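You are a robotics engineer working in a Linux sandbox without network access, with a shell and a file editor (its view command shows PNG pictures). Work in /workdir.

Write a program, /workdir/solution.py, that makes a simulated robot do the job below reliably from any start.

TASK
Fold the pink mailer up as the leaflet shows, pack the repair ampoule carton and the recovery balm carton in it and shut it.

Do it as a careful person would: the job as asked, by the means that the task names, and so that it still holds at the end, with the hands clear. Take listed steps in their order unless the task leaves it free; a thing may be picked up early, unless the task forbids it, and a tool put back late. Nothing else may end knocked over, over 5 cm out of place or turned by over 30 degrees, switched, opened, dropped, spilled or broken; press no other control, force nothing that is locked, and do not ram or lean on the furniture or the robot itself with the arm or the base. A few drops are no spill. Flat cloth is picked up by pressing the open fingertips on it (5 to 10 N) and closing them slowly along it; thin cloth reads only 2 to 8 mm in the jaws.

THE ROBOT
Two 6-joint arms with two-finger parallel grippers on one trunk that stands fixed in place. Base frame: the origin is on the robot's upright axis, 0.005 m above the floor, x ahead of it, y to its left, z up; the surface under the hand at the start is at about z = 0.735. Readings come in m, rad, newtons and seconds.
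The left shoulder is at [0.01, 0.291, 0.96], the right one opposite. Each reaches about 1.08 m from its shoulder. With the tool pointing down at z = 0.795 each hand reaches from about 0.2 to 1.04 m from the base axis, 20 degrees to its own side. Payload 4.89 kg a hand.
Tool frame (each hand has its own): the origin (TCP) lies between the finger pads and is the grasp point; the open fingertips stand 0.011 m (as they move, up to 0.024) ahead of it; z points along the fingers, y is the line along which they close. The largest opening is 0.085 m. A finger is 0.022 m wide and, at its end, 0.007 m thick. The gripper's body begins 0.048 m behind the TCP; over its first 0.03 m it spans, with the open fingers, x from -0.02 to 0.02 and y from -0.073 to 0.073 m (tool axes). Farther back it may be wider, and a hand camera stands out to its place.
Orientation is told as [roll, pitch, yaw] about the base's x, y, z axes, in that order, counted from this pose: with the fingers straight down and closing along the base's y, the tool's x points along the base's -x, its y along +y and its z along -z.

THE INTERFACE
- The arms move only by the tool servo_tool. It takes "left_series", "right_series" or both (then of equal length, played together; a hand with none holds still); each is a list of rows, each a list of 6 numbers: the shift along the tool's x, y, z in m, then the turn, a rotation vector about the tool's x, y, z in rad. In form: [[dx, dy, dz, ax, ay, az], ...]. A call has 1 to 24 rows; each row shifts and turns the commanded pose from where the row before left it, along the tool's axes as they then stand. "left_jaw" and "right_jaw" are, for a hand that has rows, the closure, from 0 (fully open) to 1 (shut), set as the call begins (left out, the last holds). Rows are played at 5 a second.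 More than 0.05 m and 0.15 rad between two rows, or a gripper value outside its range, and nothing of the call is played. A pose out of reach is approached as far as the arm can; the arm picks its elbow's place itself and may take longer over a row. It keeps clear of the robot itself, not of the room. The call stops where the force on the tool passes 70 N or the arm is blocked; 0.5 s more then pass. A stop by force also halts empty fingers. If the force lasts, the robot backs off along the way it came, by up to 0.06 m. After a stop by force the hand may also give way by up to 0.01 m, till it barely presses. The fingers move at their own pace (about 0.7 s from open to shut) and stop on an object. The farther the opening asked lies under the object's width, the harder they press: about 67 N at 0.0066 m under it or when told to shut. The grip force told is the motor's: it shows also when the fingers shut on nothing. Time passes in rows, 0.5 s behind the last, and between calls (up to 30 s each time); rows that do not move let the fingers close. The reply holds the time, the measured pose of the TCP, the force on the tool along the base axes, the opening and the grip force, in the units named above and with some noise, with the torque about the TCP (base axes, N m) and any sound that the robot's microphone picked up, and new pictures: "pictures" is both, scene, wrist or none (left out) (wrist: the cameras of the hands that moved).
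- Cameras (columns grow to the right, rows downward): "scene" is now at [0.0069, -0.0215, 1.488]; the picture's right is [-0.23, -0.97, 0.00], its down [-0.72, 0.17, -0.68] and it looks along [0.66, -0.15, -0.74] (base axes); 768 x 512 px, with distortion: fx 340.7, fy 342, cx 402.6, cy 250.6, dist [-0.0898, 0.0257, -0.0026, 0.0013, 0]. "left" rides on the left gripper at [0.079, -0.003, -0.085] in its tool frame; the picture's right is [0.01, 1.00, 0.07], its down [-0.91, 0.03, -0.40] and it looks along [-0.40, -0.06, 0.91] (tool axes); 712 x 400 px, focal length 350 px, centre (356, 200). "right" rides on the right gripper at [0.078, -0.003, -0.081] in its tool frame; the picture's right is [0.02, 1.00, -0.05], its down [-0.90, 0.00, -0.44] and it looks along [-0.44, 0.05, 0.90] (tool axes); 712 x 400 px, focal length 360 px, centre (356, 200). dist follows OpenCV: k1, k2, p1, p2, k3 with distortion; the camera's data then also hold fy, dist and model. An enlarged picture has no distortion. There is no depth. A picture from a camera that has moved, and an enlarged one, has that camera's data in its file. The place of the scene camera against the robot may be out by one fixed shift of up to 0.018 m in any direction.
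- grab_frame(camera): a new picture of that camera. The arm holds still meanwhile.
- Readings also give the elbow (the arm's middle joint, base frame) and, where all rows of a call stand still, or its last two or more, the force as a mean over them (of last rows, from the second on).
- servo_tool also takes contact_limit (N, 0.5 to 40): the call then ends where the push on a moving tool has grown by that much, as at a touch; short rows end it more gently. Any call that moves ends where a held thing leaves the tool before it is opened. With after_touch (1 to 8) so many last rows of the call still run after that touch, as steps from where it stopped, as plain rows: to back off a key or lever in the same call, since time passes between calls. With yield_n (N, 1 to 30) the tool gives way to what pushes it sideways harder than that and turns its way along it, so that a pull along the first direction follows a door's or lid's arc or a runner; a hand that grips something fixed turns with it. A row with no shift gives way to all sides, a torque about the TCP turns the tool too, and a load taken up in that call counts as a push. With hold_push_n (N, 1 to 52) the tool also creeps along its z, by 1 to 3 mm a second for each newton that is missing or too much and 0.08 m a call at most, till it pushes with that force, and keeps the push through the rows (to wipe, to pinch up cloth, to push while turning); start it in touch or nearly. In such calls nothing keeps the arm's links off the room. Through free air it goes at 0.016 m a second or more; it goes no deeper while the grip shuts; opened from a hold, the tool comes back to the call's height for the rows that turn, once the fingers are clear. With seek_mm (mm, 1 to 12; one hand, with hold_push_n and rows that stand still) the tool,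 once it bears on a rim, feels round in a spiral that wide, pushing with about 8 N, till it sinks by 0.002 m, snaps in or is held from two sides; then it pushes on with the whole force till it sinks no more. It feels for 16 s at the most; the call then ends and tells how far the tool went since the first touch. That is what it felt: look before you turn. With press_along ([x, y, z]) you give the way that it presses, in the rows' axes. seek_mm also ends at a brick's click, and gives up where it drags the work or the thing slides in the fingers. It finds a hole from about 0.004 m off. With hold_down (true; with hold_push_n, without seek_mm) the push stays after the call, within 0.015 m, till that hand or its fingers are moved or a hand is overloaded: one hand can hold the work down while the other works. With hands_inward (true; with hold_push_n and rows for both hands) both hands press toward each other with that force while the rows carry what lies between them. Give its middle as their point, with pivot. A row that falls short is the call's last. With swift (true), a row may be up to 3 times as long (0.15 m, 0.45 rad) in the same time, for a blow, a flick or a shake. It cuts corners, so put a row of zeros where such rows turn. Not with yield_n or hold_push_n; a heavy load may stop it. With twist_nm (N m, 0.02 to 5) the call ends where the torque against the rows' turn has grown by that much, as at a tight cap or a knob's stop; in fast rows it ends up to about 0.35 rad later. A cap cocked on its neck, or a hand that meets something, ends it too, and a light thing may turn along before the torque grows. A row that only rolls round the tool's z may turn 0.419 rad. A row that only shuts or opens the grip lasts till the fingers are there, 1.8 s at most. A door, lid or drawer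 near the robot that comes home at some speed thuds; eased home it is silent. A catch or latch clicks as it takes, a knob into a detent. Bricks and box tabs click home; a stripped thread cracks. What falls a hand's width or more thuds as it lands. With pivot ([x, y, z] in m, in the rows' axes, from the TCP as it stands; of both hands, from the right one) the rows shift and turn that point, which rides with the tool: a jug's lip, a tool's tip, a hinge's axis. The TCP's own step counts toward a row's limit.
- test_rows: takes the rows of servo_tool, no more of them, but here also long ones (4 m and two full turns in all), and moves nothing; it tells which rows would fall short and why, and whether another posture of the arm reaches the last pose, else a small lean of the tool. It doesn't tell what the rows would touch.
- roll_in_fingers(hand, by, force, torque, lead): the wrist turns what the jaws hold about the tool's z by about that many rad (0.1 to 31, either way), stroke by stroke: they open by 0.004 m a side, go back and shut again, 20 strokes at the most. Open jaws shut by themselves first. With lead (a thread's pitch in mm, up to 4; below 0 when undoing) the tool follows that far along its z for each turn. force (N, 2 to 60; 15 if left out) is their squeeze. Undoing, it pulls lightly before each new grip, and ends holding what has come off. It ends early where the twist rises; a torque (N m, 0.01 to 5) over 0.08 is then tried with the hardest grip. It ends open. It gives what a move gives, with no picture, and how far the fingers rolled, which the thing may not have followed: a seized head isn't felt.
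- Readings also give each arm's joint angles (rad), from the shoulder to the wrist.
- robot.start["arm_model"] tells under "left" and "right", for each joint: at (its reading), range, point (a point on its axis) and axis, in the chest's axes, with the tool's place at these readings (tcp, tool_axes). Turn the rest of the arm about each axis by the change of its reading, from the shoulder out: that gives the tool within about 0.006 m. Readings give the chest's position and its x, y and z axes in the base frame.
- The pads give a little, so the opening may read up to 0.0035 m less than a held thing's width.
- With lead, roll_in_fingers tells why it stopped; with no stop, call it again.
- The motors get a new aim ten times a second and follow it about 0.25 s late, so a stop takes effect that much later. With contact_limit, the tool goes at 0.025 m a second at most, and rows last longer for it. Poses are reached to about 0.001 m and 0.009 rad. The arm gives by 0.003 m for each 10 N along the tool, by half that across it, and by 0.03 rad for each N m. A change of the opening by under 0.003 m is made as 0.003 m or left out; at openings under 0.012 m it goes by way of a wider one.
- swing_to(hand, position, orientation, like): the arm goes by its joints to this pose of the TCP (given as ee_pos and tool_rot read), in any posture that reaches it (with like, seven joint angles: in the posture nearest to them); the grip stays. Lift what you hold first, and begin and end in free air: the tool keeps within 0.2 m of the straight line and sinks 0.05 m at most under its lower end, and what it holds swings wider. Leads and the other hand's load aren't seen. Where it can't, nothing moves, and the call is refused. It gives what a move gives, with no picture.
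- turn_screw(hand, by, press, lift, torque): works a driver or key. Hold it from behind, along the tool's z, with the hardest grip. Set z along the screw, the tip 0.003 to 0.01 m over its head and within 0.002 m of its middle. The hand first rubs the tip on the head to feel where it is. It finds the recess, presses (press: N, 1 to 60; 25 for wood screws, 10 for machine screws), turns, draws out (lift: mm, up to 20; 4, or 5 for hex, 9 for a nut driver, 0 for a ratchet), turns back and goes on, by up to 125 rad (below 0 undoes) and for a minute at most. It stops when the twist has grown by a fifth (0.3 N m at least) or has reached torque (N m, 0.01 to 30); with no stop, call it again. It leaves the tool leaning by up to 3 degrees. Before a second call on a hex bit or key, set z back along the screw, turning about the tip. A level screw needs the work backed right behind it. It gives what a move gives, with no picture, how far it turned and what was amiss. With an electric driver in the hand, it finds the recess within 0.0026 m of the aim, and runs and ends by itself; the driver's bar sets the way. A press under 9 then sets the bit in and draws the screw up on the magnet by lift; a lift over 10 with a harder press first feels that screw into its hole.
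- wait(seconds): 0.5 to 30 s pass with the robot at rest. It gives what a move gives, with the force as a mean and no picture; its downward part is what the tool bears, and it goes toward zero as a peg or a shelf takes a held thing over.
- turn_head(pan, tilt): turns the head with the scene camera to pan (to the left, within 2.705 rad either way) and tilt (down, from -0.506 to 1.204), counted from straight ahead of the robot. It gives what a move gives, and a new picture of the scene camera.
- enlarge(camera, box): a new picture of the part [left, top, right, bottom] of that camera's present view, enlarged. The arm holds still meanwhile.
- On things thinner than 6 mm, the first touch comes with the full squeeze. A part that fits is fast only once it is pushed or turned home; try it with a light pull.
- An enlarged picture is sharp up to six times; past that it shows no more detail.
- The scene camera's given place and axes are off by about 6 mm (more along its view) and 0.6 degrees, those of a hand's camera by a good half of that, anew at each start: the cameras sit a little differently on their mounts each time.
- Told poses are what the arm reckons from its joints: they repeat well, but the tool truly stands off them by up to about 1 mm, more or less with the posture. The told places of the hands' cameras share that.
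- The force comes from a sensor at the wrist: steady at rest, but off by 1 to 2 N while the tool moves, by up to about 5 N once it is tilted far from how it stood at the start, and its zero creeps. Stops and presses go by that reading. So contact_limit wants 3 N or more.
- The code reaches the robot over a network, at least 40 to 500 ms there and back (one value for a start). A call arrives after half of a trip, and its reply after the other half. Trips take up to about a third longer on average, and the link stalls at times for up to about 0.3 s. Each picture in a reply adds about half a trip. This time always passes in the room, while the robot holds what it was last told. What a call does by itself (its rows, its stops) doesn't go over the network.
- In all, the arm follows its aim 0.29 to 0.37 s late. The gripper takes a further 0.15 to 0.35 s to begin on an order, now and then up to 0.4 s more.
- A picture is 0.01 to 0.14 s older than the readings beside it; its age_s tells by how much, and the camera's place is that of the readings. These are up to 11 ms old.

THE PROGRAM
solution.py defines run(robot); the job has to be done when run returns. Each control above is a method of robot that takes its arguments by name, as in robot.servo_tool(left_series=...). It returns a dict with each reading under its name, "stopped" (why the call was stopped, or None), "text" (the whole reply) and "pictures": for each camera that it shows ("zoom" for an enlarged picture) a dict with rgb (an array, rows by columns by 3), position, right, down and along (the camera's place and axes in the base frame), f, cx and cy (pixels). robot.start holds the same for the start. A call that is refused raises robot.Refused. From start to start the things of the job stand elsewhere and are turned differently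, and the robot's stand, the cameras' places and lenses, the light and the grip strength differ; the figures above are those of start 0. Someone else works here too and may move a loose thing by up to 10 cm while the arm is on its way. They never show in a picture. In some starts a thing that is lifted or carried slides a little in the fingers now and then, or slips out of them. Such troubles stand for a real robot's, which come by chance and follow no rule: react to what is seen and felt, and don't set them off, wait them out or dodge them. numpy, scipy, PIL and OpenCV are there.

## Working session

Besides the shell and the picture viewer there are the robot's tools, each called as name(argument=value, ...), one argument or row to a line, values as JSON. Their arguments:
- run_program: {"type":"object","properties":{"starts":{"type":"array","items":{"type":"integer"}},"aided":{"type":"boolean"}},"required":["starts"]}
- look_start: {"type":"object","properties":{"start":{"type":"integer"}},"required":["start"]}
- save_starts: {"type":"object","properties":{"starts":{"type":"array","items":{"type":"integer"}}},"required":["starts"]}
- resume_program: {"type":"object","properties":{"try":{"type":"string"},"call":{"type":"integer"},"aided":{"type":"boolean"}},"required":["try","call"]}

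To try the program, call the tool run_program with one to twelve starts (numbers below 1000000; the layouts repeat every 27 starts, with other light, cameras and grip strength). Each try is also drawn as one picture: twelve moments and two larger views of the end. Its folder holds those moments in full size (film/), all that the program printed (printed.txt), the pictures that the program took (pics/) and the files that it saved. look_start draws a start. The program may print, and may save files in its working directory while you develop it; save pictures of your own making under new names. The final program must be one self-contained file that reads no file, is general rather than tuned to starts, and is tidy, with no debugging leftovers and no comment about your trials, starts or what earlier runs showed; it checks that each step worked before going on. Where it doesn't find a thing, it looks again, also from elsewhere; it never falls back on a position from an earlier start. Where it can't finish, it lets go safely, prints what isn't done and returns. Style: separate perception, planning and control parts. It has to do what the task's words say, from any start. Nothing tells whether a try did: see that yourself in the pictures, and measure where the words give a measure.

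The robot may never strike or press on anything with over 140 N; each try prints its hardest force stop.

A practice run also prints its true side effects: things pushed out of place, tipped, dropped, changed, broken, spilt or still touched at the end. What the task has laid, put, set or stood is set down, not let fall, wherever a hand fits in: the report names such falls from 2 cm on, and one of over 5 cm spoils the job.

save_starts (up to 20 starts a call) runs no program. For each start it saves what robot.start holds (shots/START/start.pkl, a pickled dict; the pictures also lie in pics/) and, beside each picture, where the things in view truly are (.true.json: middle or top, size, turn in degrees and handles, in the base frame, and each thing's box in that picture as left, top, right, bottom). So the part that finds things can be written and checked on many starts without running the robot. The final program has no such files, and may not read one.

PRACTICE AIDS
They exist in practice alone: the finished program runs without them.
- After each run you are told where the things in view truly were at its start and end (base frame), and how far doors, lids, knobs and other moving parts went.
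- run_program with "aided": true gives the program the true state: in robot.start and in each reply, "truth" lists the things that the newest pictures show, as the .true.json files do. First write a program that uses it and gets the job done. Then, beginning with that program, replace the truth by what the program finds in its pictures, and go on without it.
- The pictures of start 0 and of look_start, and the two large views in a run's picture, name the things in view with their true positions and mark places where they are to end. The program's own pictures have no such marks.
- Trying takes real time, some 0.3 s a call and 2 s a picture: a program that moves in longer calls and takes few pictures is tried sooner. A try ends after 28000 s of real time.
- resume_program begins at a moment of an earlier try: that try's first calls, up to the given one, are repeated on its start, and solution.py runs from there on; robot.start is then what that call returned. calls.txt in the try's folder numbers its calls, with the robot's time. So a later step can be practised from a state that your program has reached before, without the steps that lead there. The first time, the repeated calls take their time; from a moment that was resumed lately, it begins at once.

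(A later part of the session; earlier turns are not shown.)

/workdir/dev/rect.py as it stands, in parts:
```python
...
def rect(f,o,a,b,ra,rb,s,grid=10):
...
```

View /workdir/pics/m.png

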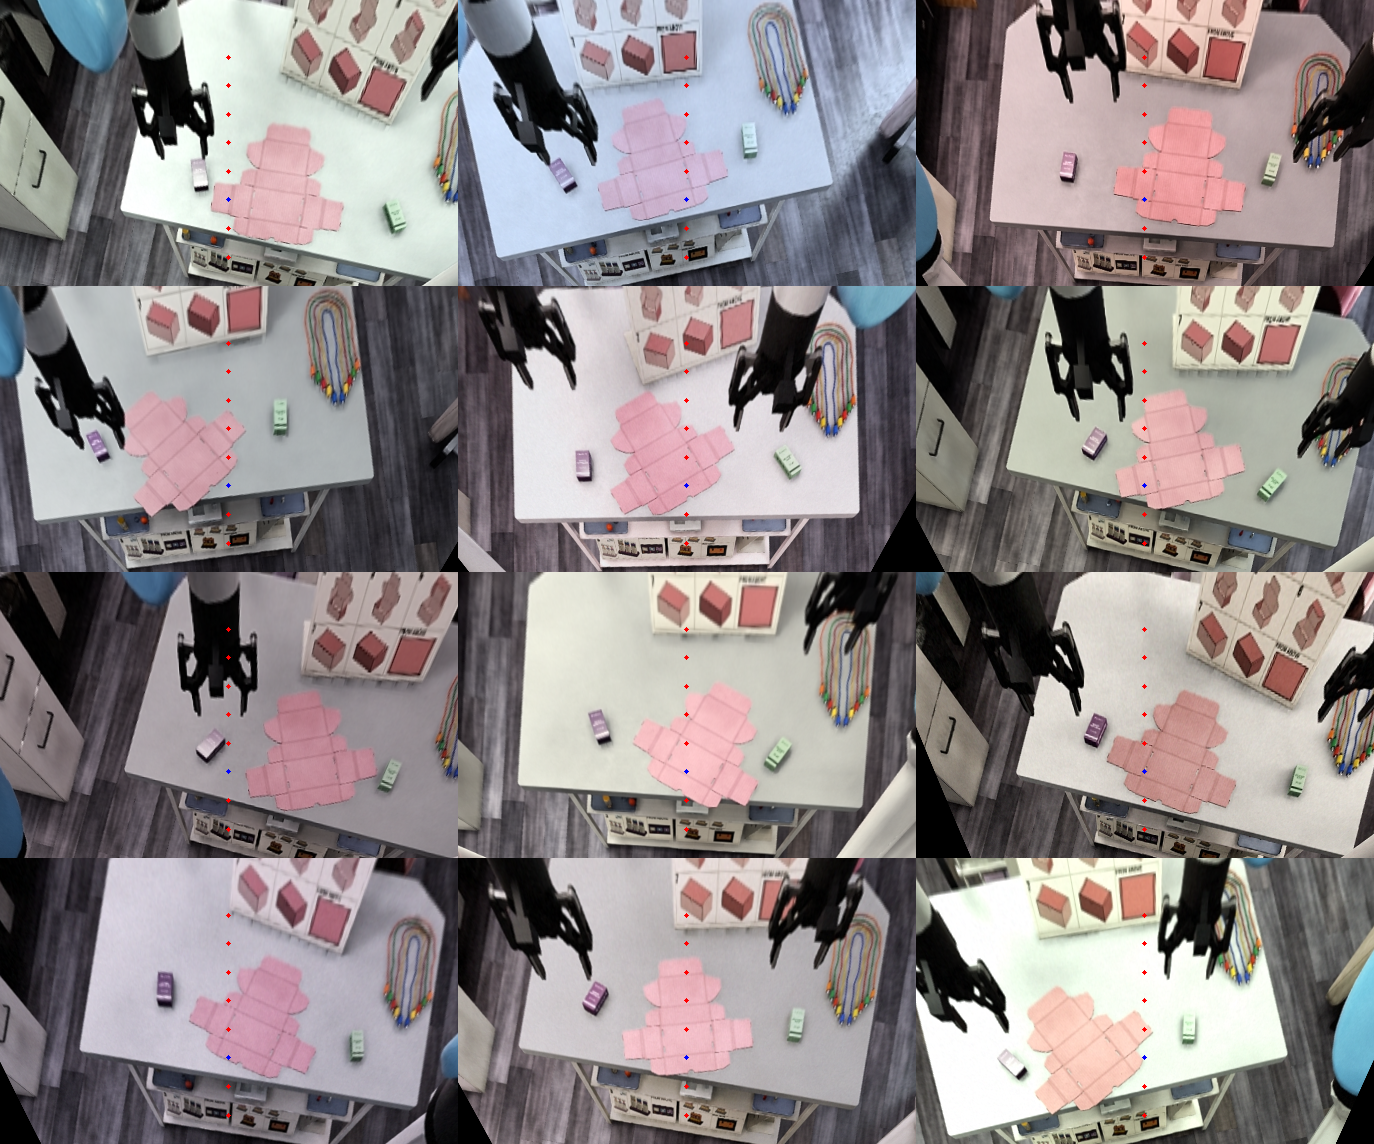

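```bash
cd /workdir && cat dev/lib.py && cat dev/mk.sh dev/tape.py
```

```text
import numpy as np, json, pickle
from scipy.spatial.transform import Rotation as Rot
np.set_printoptions(suppress=True, linewidth=200, precision=1)
R0 = np.diag([-1., 1., -1.])
def unit(v):
    v = np.asarray(v, float); return v/np.linalg.norm(v)
def pose(R, p):
    T = np.eye(4); T[:3,:3] = R; T[:3,3] = p; return T
def rot(ax, deg):
    return Rot.from_rotvec(unit(ax)*np.radians(deg)).as_matrix()
def ori(z, x):
    z = unit(z); x = np.asarray(x, float); x = unit(x - z*(x@z)); return np.column_stack([x, np.cross(z, x), z])
U, V, Z = np.eye(3)
sind = lambda a: np.sin(np.radians(a))
cosd = lambda a: np.cos(np.radians(a))
SHORT = lambda n: ''.join(w[0] for w in n.split()[2:]).upper() if n.split()[-1] != 'wing' else n.split()[2][0].upper()+'Wing'
class Dev:
    def __init__(s, robot, M=None):
        s.r = robot; s.last = robot.start; s.truth = {}
        s.cmd = {h: s.meas(h) for h in ('left', 'right')}
        s.note(robot.start); s.M = M; s.n = 0
    def note(s, r):
        s.seen = {t['name']: t for t in r.get('truth') or []}
        s.truth.update(s.seen)
    def meas(s, h):
        return pose(Rot.from_euler('xyz', s.last[h+'_tool_rot']).as_matrix()@R0, s.last[h+'_ee_pos'])
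    def frame(s):
        d = s.truth; c = np.array(d['pink mailer']['centre'])
        g = lambda n: np.array(d[n]['centre']) if n in d else c
        a = g('pink mailer right inner wall')-g('pink mailer left inner wall'); a[2] = 0
        u = unit(a); c[2] = d['pink mailer']['foot_top_z'][0]
        s.M = pose(np.column_stack([u, np.cross(Z, u), Z]), c)
    def P(s, p, R, tip=(0, 0, 24)):
        return s.M@pose(R, (np.array(p, float)-R@np.array(tip, float))/1000)
    def where(s, h, tip=(0, 0, 24), cmd=False):
        T = np.linalg.inv(s.M)@(s.cmd[h] if cmd else s.meas(h)); return T[:3,3]*1000+T[:3,:3]@np.array(tip, float)
    def R(s, h):
        return s.M[:3,:3].T@s.cmd[h][:3,:3]
    def force(s, h):
        return s.M[:3,:3].T@np.array(s.last[h+'_force'])
    def go(s, left=None, right=None, step=45, turn=0.14, jaw={}, hold=0, **kw):
        paths = {h: ([p] if isinstance(p, np.ndarray) else list(p)) for h, p in (('left', left), ('right', right)) if p is not None}
        n = max(len(p) for p in paths.values())
        seq = {h: [s.cmd[h]] for h in paths}
        for i in range(n):
            k = 1; D = {}
            for h, p in paths.items():
                A = seq[h][-1]; B = p[min(i, len(p)-1)]
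                w = Rot.from_matrix(A[:3,:3].T@B[:3,:3]).as_rotvec(); d = B[:3,3]-A[:3,3]
                k = max(k, int(np.ceil(max(np.linalg.norm(d)*1000/step, np.linalg.norm(w)/turn)-1e-6))); D[h] = A, d, w
            for h, (A, d, w) in D.items():
                seq[h] += [pose(A[:3,:3]@Rot.from_rotvec(w*j/k).as_matrix(), A[:3,3]+d*j/k) for j in range(1, k+1)]
        for h in seq: seq[h] += [seq[h][-1]]*hold
        N = len(next(iter(seq.values())))-1
        for a in range(0, N, 24):
            b = min(N, a+24); args = dict(kw)
            if b < N: args.pop('pictures', None)
            for h in seq:
                rows = []
                for i in range(a, b):
                    D = np.linalg.inv(seq[h][i])@seq[h][i+1]
                    rows.append([float(x) for x in np.r_[D[:3,3], Rot.from_matrix(D[:3,:3]).as_rotvec()].round(7)])
                args[h+'_series'] = rows
                if h in jaw: args[h+'_jaw'] = jaw[h]
            s.last = r = s.r.servo_tool(**args); s.note(r); s.n += 1
            odd = [l for l in r['text'].split('\n') if not l.startswith(('time_s','left_','right_','chest','head pan','stopped','stops so')) and 'joints allow' not in l]
            if odd: print('   !', ' | '.join(odd)[:260])
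            for h in seq: s.cmd[h] = s.meas(h) if r['stopped'] or 'hold_push_n' in kw or (any('reach' in l for l in odd) and np.linalg.norm((s.meas(h)-seq[h][b])[:3,3]) > .0015) else seq[h][b]
            if r['stopped']:
                print('   stopped:', r['stopped'][:90]); break
        return r
    def jaw(s, **j):
        return s.go(**{h: s.cmd[h] for h in j}, jaw=j)
    def rel(s, h, d):
        T = s.cmd[h].copy(); T[:3,3] += s.M[:3,:3]@np.array(d, float)/1000; return T
    def angles(s):
        o = ' '.join(f"{SHORT(n)}={t['now']:.0f}" for n, t in sorted(s.seen.items()) if 'now' in t and 'mailer' in n and abs(t['now']) > .5)
        if 'pink mailer' in s.seen:
            t = s.seen['pink mailer']; o += f" @{(np.linalg.inv(s.M)@np.r_[t['centre'],1])[:3]*1000} {t['yaw']} {t['tilt']}"
        return o
    def show(s, tag, hands=('left', 'right')):
        print(f'{s.r.count} {tag}:', *[f'{h[0]} {s.where(h)} F{s.force(h)}' for h in hands], s.angles())
    def project(s, pic, p):
        q = (s.M@np.r_[np.array(p)/1000, 1])[:3]-pic['position']
        x, y = q@pic['right']/(q@pic['along']), q@pic['down']/(q@pic['along'])
        return pic['cx']+pic['f']*x, pic['cy']+pic['f']*y
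    def snap(s, tag='', half=80, at=(0, 40, 30)):
        if not hasattr(s, 'scene'):
            s.scene = s.r.start['pictures'].get('scene')
            if s.scene is None: s.scene = s.r.grab_frame(camera='scene')['pictures']['scene']; s.n += 1
        x, y = s.project(s.scene, at)
        r = s.r.enlarge(camera='scene', box=[int(x-half), int(y-half*2/3), int(x+half), int(y+half*2/3)]); s.n += 1
        s.note(r); print(f'{s.r.count} snap {tag}:', s.angles()); return r
    def cam(s, h, tag=''):
        r = s.r.grab_frame(camera=h); s.n += 1; s.note(r); print(f'{s.r.count} cam {h} {tag}:', s.angles()); return r['pictures'][h]

M0 = np.array([[-0.16439898730535715, 0.9863939238321437, 0.0, 0.6652], [-0.9863939238321437, -0.16439898730535715, 0.0, -0.172], [0.0, 0.0, 1.0, 0.7338], [0.0, 0.0, 0.0, 1.0]])
DOWN = ori(-Z, -V)

def tipz(w): return 11+np.sqrt(57.49**2-(w/2-5.7)**2)-44.1
def oriy(z, y):
    z = unit(z); y = np.asarray(y, float); y = unit(y - z*(y@z)); return np.column_stack([np.cross(y, z), y, z])
def press(d, h, N, side=(0,0)):
    """from ~4 mm above the surface"""
    d.go(**{h: d.cmd[h]}, hold=2); b = d.force(h); want = np.r_[side, N]
    d.go(**{h: d.rel(h, (0,0,-7))}, step=2.5, hold=2)
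    for k in range(4):
        F = d.force(h)-b; e = F-want
        if abs(e[2]) < .12*N and np.linalg.norm(e[:2]) < 1.5: break
        lat = e[:2]+(F[:2]*(N/max(F[2],4)-1) if k == 0 else 0)
        d.go(**{h: d.rel(h, np.r_[lat*.25, e[2]*.52])}, step=3, hold=2)
    print('pressed', k, d.force(h)-b, d.where(h, cmd=True)-d.where(h))
    return b
#!/bin/bash
# mk.sh "files" [try call]
cd /workdir/dev; { cat lib.py $1; echo "RESUME = ('$2', ${3:-0})"; cat tape.py; } > ../solution.py; python3 -m py_compile ../solution.py

# ---- dev harness: record replies, replay the first N on a resumed try
import pickle as _pk, sys as _sys, io as _io
class Tape:
    def __init__(s, robot, src, n):
        s._r = robot; s.Refused = robot.Refused; s._old = []; s.count = 0; s._out = _sys.stdout
        s._f = open('tape.pkl', 'wb'); s.start = robot.start
        if src:
            f = open(f'/workdir/runs/{src}/tape.pkl', 'rb'); s.start = _pk.load(f)
            s._old = [_pk.load(f) for _ in range(n)]; _sys.stdout = _io.StringIO()
        _pk.dump(dict(s.start), s._f)
    def __getattr__(s, name):
        def call(**kw):
            s.count += 1
            if s._old:
                nm, k, r = s._old.pop(0)
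                same = nm == name and k.keys() == kw.keys() and all(k[a] == kw[a] or (np.shape(k[a]) == np.shape(kw[a]) and not isinstance(k[a], str) and np.allclose(k[a], kw[a], atol=2e-5)) for a in k)
                if not same: print('REPLAY DIFFERS at', s.count, nm, name, file=s._out)
                if not s._old: _sys.stdout = s._out
            else:
                try: r = getattr(s._r, name)(**kw)
                except s.Refused as e: r = str(e)
            _pk.dump((name, kw, r), s._f); s._f.flush()
            if isinstance(r, str): raise s.Refused(r)
            return r
        return call
_run = run
def run(robot):
    _run(Tape(robot, *RESUME))
```

```bash
cd /workdir && cat dev/e5.py dev/e6.py dev/mont.py dev/top.py dev/rect.py; ls runs; ls shots/0 shots/0/pics; cat shots/0/pics/*scene*.true.json | head -c 6000
```

```text
def run(robot):
    d = Dev(robot, M0@pose(rot(Z,-.7),[-.0259,.0036,0]))
    t=(11,0,24)
    RR = lambda a: rot(V,a)@ori(-Z,-U)
    def arc(a,r=52): return d.P((91.7+r*cosd(a)+1.5*sind(a),0,1.5+r*sind(a)-1.5*cosd(a)),RR(max(15,min(60,105-a))),t)
    now=lambda: d.seen['pink mailer right outer wall']['now']
    def to(a0,a):
        d.go(right=[arc(x) for x in np.linspace(a0,a,max(2,int(abs(a-a0)/7)))],hold=4,step=16)
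        F=d.force('right'); return f'{now():.1f}({F[0]*sind(a)-F[2]*cosd(a):.1f})'
    to(30,60)
    for i in range(6): print('cycle',to(60,138),to(138,60))
    print('load',[to(a-10,a) for a in range(70,141,10)]); print('unload',[to(a+10,a) for a in range(130,59,-10)])
    for w in (5,30,120):
        s=to(60,138)
        for k in range(0,w,30): robot.wait(seconds=min(w,30))
        print('wait',w,s,to(138,138),to(138,60))
    for i in range(4): print('press',to(60,152),to(152,60))
    for i in range(2): print('press',to(60,165),to(165,60))
    s=to(60,152); robot.wait(seconds=30); print('press wait',s,to(152,60))
def run(robot):
    d = Dev(robot, M0)
    RL = rot(V,-30)@ori(-Z,U); tl = (-11,0,24)
    # tool x = +U, +y finger is the near one. A = corner at -x (left), B at +x
    RR = lambda b,tau=0,psi=0: rot(Z,psi)@rot(V,tau)@rot(U,b)@ori(-Z,U); t=(0,42.6,11); A=(-11,42.6,11); B=(11,42.6,11)
    d.go(left=d.P((-40,10,60),RL,tl), right=d.P((20,-124,60),RR(4,0,-6),A), jaw={'left':1,'right':0})
    d.go(left=d.P((-40,10,7),RL,tl), right=d.P((20,-122,6),RR(4,0,-6),A), step=15)
    press(d,'left',25)
    def sh(tag): print(robot.count,tag,d.where('right',A),d.where('right',B),d.force('right'),d.angles())
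    d.go(right=d.P((20,-121,0),RR(4,0,-6),A), step=3,hold=2); sh('touch')
    d.go(right=d.P((20,-112,0),RR(4,0,-6),A),hold=2,step=2); sh('edge')
    d.go(right=d.P((20,-112,7),RR(4,14,-6),A),hold=2,step=2,turn=.05); sh('lift')
    d.go(right=d.P((41.3,-112,2.5),RR(4,14,4),B),hold=2,step=2,turn=.05); sh('swap')
    for a,z,v in ((18,4,-111),(30,5,-110),(45,6.5,-108),(48,7,-102),(48,15,-100),(45,25,-96)):
        d.go(right=d.P((41,v,z),RR(a,14,4),B),hold=2,step=2,turn=.06); sh(f'roll{a}')
    d.snap()
    if d.seen['pink mailer front wall']['now']<7: return
    def arc(a,r=52): return d.P((30,-54-r*cosd(a)-1.5*sind(a),1.5+r*sind(a)-1.5*cosd(a)),RR(max(25,min(45,100-a))),t)
    for a0,a in ((35,60),(60,90),(90,138),(138,60),(60,138),(138,60),(60,138),(138,60)):
        d.go(right=[arc(x) for x in np.linspace(a0,a,10)],hold=2); print(robot.count,a,d.force('right'),d.angles())
    d.snap()
import sys,glob
from PIL import Image, ImageDraw
# mont.py cols scale files...
cols=int(sys.argv[1]); sc=float(sys.argv[2]); fs=sys.argv[3:]
if not fs:
    run=sorted(glob.glob('/workdir/runs/*'))[-1]
    fs=[f for f in sorted(glob.glob(run+'/pics/*.png')) if '/000_' not in f]
ims=[Image.open(f) for f in fs]
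w=int(max(i.size[0] for i in ims)*sc); h=int(max(i.size[1] for i in ims)*sc)
W=Image.new('RGB',(w*cols,h*((len(ims)+cols-1)//cols)))
for k,i in enumerate(ims):
    j=i.convert('RGB').resize((int(i.size[0]*sc),int(i.size[1]*sc)),Image.LANCZOS); D=ImageDraw.Draw(j); D.rectangle([0,0,70,12],fill='black'); D.text((2,0),fs[k].split('/')[-1][:-4],fill='yellow')
    W.paste(j,((k%cols)*w,(k//cols)*h))
W.save('/workdir/pics/m.png'); print(W.size)
import numpy as np, pickle, json, cv2, sys
def project(c,P):
    q=P-np.array(c['position']); z=q@c['along']; x=q@c['right']/z; y=q@c['down']/z
    if 'dist' in c:
        k1,k2,p1,p2,k3=c['dist']; r=x*x+y*y; g=1+k1*r+k2*r*r+k3*r**3
        x,y=x*g+2*p1*x*y+p2*(r+2*x*x), y*g+p1*(r+2*y*y)+2*p2*x*y
    return c['cx']+c['f']*x-.5, c['cy']+c.get('fy',c['f'])*y-.5
out=[]
for i in range(12):
    s=pickle.load(open(f'shots/{i}/start.pkl','rb')); c=s['pictures']['scene']
    print(i,{k:c[k] for k in ('f','dist','model') if k in c}, c['rgb'].shape, [('dist' in s['pictures'][h], s['pictures'][h]['f']) for h in ('left','right')])
    z=[t for t in json.load(open(f'shots/{i}/pics/000_scene.true.json'))['things'] if t['name']=='pink mailer'][0]['foot_top_z'][0]
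    Y,X=np.meshgrid(np.arange(.8,-.8,-.0035),np.arange(1.4,.4,-.0035))
    x,y=project(c,np.dstack([X,Y,X*0+z]))
    im=cv2.remap(c['rgb'][...,::-1].copy(),x.astype('f'),y.astype('f'),cv2.INTER_LINEAR)
    for gx in (.5,.6,.7,.8,.9,1.,1.1,1.2): cv2.circle(im,(int(.8/.0035),int((1.4-gx)/.0035)),2,(0,0,255) if gx!=.7 else (255,0,0),-1)
    out.append(im)
cv2.imwrite('pics/m.png',np.vstack([np.hstack(out[k:k+3]) for k in range(0,12,3)]))
import numpy as np, json, cv2
M=np.array([[-0.16439898730535715, 0.9863939238321437, 0.0, 0.665], [-0.9863939238321437, -0.16439898730535715, 0.0, -0.172], [0.0, 0.0, 1.0, 0.735], [0.0, 0.0, 0.0, 1.0]])
def rect(f,o,a,b,ra,rb,s,grid=10):
    c=json.load(open(f+'.json')); im=cv2.imread(f+'.png')
    A,B=np.meshgrid(np.arange(ra[0],ra[1],1/s),np.arange(rb[1],rb[0],-1/s))
    P=(np.array(o)+A[...,None]*np.array(a)+B[...,None]*np.array(b))/1000@M[:3,:3].T+M[:3,3]-c['position']
    z=P@c['along']; x=c['cx']+c['f']*(P@c['right'])/z-.5; y=c['cy']+c['f']*(P@c['down'])/z-.5
    out=cv2.remap(im,x.astype('f'),y.astype('f'),cv2.INTER_CUBIC); ov=out.copy()
    for t in range(ra[0],ra[1],grid):
        X=int((t-ra[0])*s); cv2.line(ov,(X,0),(X,9999),(255,0,0),1)
        if t%20==0: cv2.putText(out,str(t),(X,12),0,.4,(0,0,255)); cv2.putText(ov,str(t),(X,12),0,.4,(0,0,255))
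    for t in range(rb[0],rb[1],grid):
        Y=int((rb[1]-t)*s); cv2.line(ov,(0,Y),(9999,Y),(255,0,0),1)
        if t%20==0: cv2.putText(out,str(t),(0,Y),0,.4,(0,0,255)); cv2.putText(ov,str(t),(0,Y),0,.4,(0,0,255))
    return cv2.addWeighted(out,.75,ov,.25,0)
if __name__=='__main__':
    d='runs/003_start0/pics/'
    a=rect(d+'005_right',(0,0,2),(1,0,0),(0,1,0),(60,240),(-90,90),4)
    b=rect(d+'007_right',(0,0,2),(1,0,0),(0,1,0),(40,160),(90,270),4)
    e=rect(d+'002_right',(0,0,2),(1,0,0),(0,1,0),(-20,160),(-130,50),4)
    g=rect(d+'011_right',(-130,0,150),(0,1,0),(0,0,1),(-80,80),(-10,170),4)
    h=rect(d+'013_right',(-130,0,150),(0,-1,0),(0,0,1),(-70,110),(-10,170),4)
    g=(255*(g/255.)**.6).astype('u1');h=(255*(h/255.)**.6).astype('u1')
    top=np.hstack([a,b]); bot=np.hstack([g,h]); top=np.pad(top,((0,0),(0,bot.shape[1]-top.shape[1]),(0,0)))
    cv2.imwrite('pics/m.png',np.vstack([top,bot]))
002_start0
003_start0
004_start0
005_start0
006_start0
007_start0
008_start0
009_start0
010_start0
011_start0
012_start0
013_start0
014_start0
015_start0
shots/0:
pics
start.pkl

shots/0/pics:
000_left.json
000_left.png
000_left.true.json
000_right.json
000_right.png
000_right.true.json
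000_scene.json
000_scene.png
000_scene.true.json
{"time_s": 0.0, "things": [{"name": "pink mailer", "centre": [0.665, -0.172, 0.736], "size": [0.181, 0.108, 0.003], "yaw": -99.0, "tilt": 0, "foot_top_z": [0.735, 0.738], "box": [369, 237, 433, 267]}, {"name": "repair ampoule carton", "centre": [0.768, 0.091, 0.744], "size": [0.048, 0.093, 0.018], "yaw": -83.0, "tilt": 0, "foot_top_z": [0.735, 0.753], "box": [297, 227, 318, 255]}, {"name": "pink mailer inside", "top": [0.669, -0.173, 0.738], "size": [0.137, 0.081], "yaw": -99.0}, {"name": "recovery balm carton", "centre": [0.621, -0.568, 0.744], "size": [0.041, 0.097, 0.019], "yaw": -71.0, "tilt": 0, "foot_top_z": [0.735, 0.753], "box": [513, 224, 547, 252]}, {"name": "pink mailer left front ear", "centre": [0.601, -0.049, 0.736], "handles": [[0.607, -0.031, 0.736]], "moves": "turns", "axis": [0.99, -0.16, 0.0], "pivot": [0.595, -0.072, 0.736], "now": -0.0, "shut_open": [90.0, 0.0], "box": [351, 268, 370, 285]}, {"name": "pink mailer left inner wall", "centre": [0.697, 0.017, 0.736], "handles": [[0.701, 0.04, 0.736]], "moves": "turns", "axis": [0.99, -0.16, 0.0], "pivot": [0.692, -0.014, 0.736], "now": 0.0, "shut_open": [90.0, 0.0], "box": [322, 241, 346, 268]}, {"name": "pink mailer left wall top", "centre": [0.691, -0.017, 0.736], "moves": "turns", "axis": [0.99, -0.16, 0.0], "pivot": [0.691, -0.021, 0.736], "now": 0.0, "shut_open": [90.0, 0.0], "box": [344, 241, 348, 268]}, {"name": "pink mailer left outer wall", "centre": [0.685, -0.051, 0.736], "moves": "turns", "axis": [0.99, -0.16, 0.0], "pivot": [0.68, -0.083, 0.736], "now": -0.0, "shut_open": [90.0, 0.0], "box": [346, 240, 369, 269]}, {"name": "pink mailer right inner wall", "centre": [0.634, -0.361, 0.736], "handles": [[0.63, -0.384, 0.736]], "moves": "turns", "axis":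 [-0.99, 0.16, 0.0], "pivot": [0.639, -0.331, 0.736], "now": 0.0, "shut_open": [90.0, 0.0], "box": [451, 236, 478, 262]}, {"name": "pink mailer right wall top", "centre": [0.639, -0.328, 0.736], "moves": "turns", "axis": [-0.99, 0.16, 0.0], "pivot": [0.64, -0.324, 0.736], "now": 0.0, "shut_open": [90.0, 0.0], "box": [449, 236, 457, 262]}, {"name": "pink mailer front wall", "centre": [0.581, -0.158, 0.736], "moves": "turns", "axis": [0.16, 0.99, 0.0], "pivot": [0.612, -0.163, 0.736], "now": 0.0, "shut_open": [90.0, 0.0], "box": [369, 264, 435, 286]}, {"name": "pink mailer right outer wall", "centre": [0.645, -0.293, 0.736], "moves": "turns", "axis": [-0.99, 0.16, 0.0], "pivot": [0.65, -0.262, 0.736], "now": -0.0, "shut_open": [90.0, 0.0], "box": [428, 235, 455, 264]}, {"name": "pink mailer right front ear", "centre": [0.564, -0.268, 0.736], "handles": [[0.565, -0.287, 0.736]], "moves": "turns", "axis": [-0.99, 0.16, 0.0], "pivot": [0.566, -0.244, 0.736], "now": -0.0, "shut_open": [90.0, 0.0], "box": [432, 264, 451, 281]}, {"name": "pink mailer left back ear", "centre": [0.767, -0.076, 0.736], "handles": [[0.766, -0.058, 0.736]], "moves": "turns", "axis": [0.99, -0.16, 0.0], "pivot": [0.765, -0.1, 0.736], "now": 0.0, "shut_open": [90.0, 0.0], "box": [353, 226, 369, 240]}, {"name": "pink mailer right back ear", "centre": [0.73, -0.296, 0.736], "handles": [[0.723, -0.313, 0.736]], "moves": "turns", "axis": [-0.99, 0.16, 0.0], "pivot": [0.736, -0.273, 0.736], "now": 0.0, "shut_open": [90.0, 0.0], "box": [425, 223, 443, 236]}, {"name": "pink mailer right lid wing", "centre": [0.816, -0.301, 0.736], "handles": [[0.822, -0.326, 0.736]], "moves": "turns", "axis": [-0.99, 0.16, 0.0], "pivot": [0.818, -0.278, 0.736], "now": 0.0, "shut_open": [90.0, 0.0], "box": [419, 203, 438, 222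]}]}
```

View /workdir/start0/pics/000_scene.png

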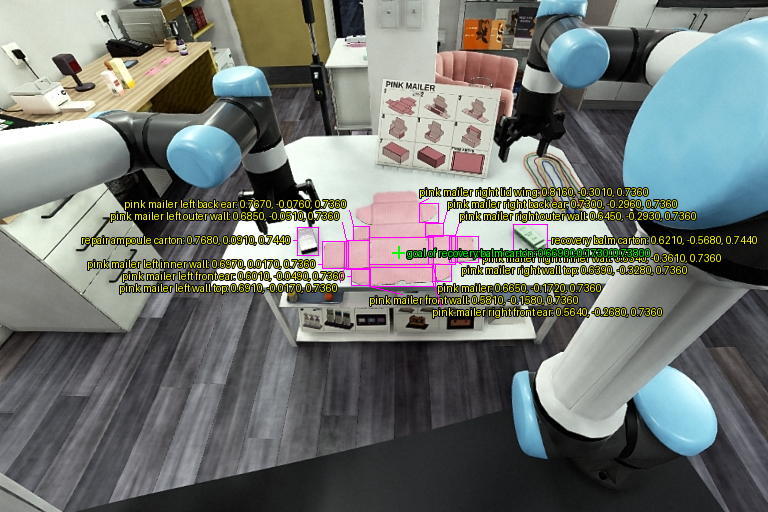

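```bash
cd /workdir && ls runs/002_start0/pics runs/003_start0/pics | grep png; cat runs/002_start0/calls.txt | head -20
```

```text
000_left.png
000_right.png
000_scene.png
001_zoom.png
002_zoom.png
003_zoom.png
004_zoom.png
005_zoom.png
006_zoom.png
007_zoom.png
008_zoom.png
009_zoom.png
010_zoom.png
011_zoom.png
000_left.png
000_right.png
000_scene.png
002_right.png
005_right.png
007_right.png
011_right.png
013_right.png
1 0.1 s enlarge
2 0.2 s enlarge
3 0.4 s enlarge
4 0.5 s enlarge
5 0.7 s enlarge
6 0.8 s enlarge
7 0.9 s enlarge
8 1.1 s enlarge
9 1.2 s enlarge
10 1.3 s enlarge
11 1.5 s enlarge
```

```bash
cd /workdir && python3 dev/mont.py 3 0.62 runs/002_start0/pics/00[3-9]_zoom.png runs/002_start0/pics/01[01]_zoom.png
```

```text
(1428, 951)
```

View /workdir/pics/m.png

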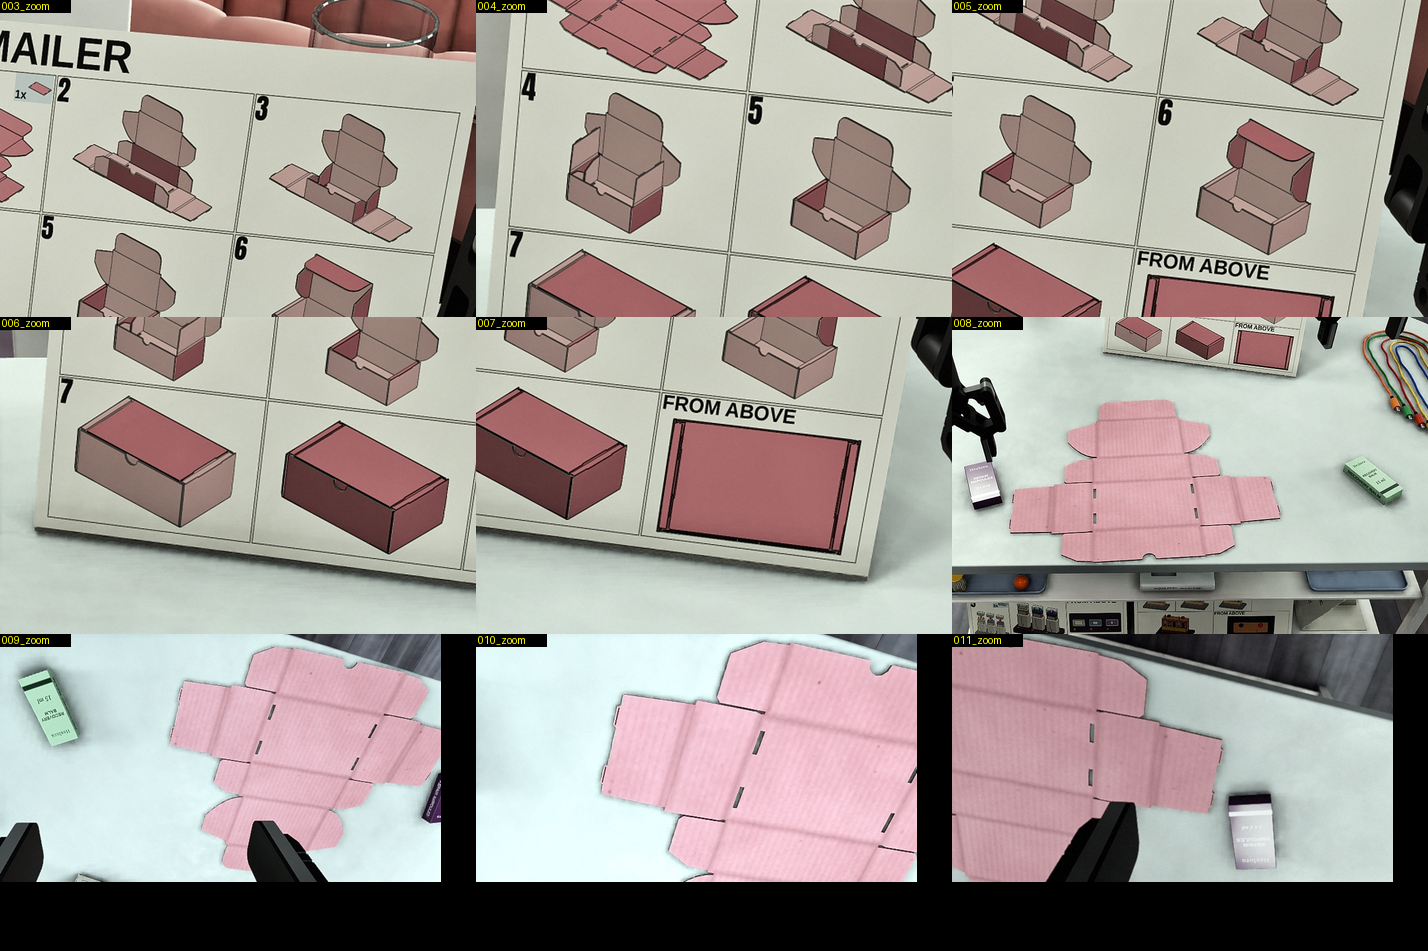

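```bash
cd /workdir
python3 - <<'E'
import pickle,numpy as np,cv2,sys
sys.path.insert(0,'dev')
from rect import *
s=pickle.load(open('shots/0/start.pkl','rb'))
print(s['arm_model']['right'])
a=rect('runs/002_start0/pics/008_zoom',(0,0,0),(1,0,0),(0,1,0),(-320,460),(-220,320),1.3,grid=20)
cv2.imwrite('pics/m.png',a)
E
```

```text
{'at': [-0.29391, 0.08186, 0.0, 1.68546, 1.76558, 1.56923, -0.29356], 'range': [[-2.96706, 2.96706], [-1.65806, 1.95477], [0.0, 0.0], [0.03491, 2.86234], [-1.15192, 4.76475], [-2.96706, 2.96706], [-3.05433, 3.05433]], 'point': [[0.06, -0.42, 0.0], [0.1, -0.2879, 0.0], [0.1, -0.2879, 0.0], [0.0953, -0.4234, 0.4236], [0.4633, -0.5348, 0.3471], [0.5, -0.4132, 0.3471], [0.5956, -0.442, 0.2469]], 'axis': [[0.0, 0.0, 1.0], [0.2897, 0.9571, 0.0], [0.0, 0.0, 0.0], [0.2897, 0.9571, 0.0], [-0.2897, -0.9571, 0.0], [-0.9571, 0.2897, 0.0017], [-0.0012, 0.0019, -1.0]], 'slides': [False, False, False, False, False, False, False], 'tcp': [0.5955, -0.4417, 0.1049], 'tool_axes': [[-1.0, 0.0004, 0.0012], [0.0004, 1.0, 0.0019], [-0.0012, 0.0019, -1.0]]}
```

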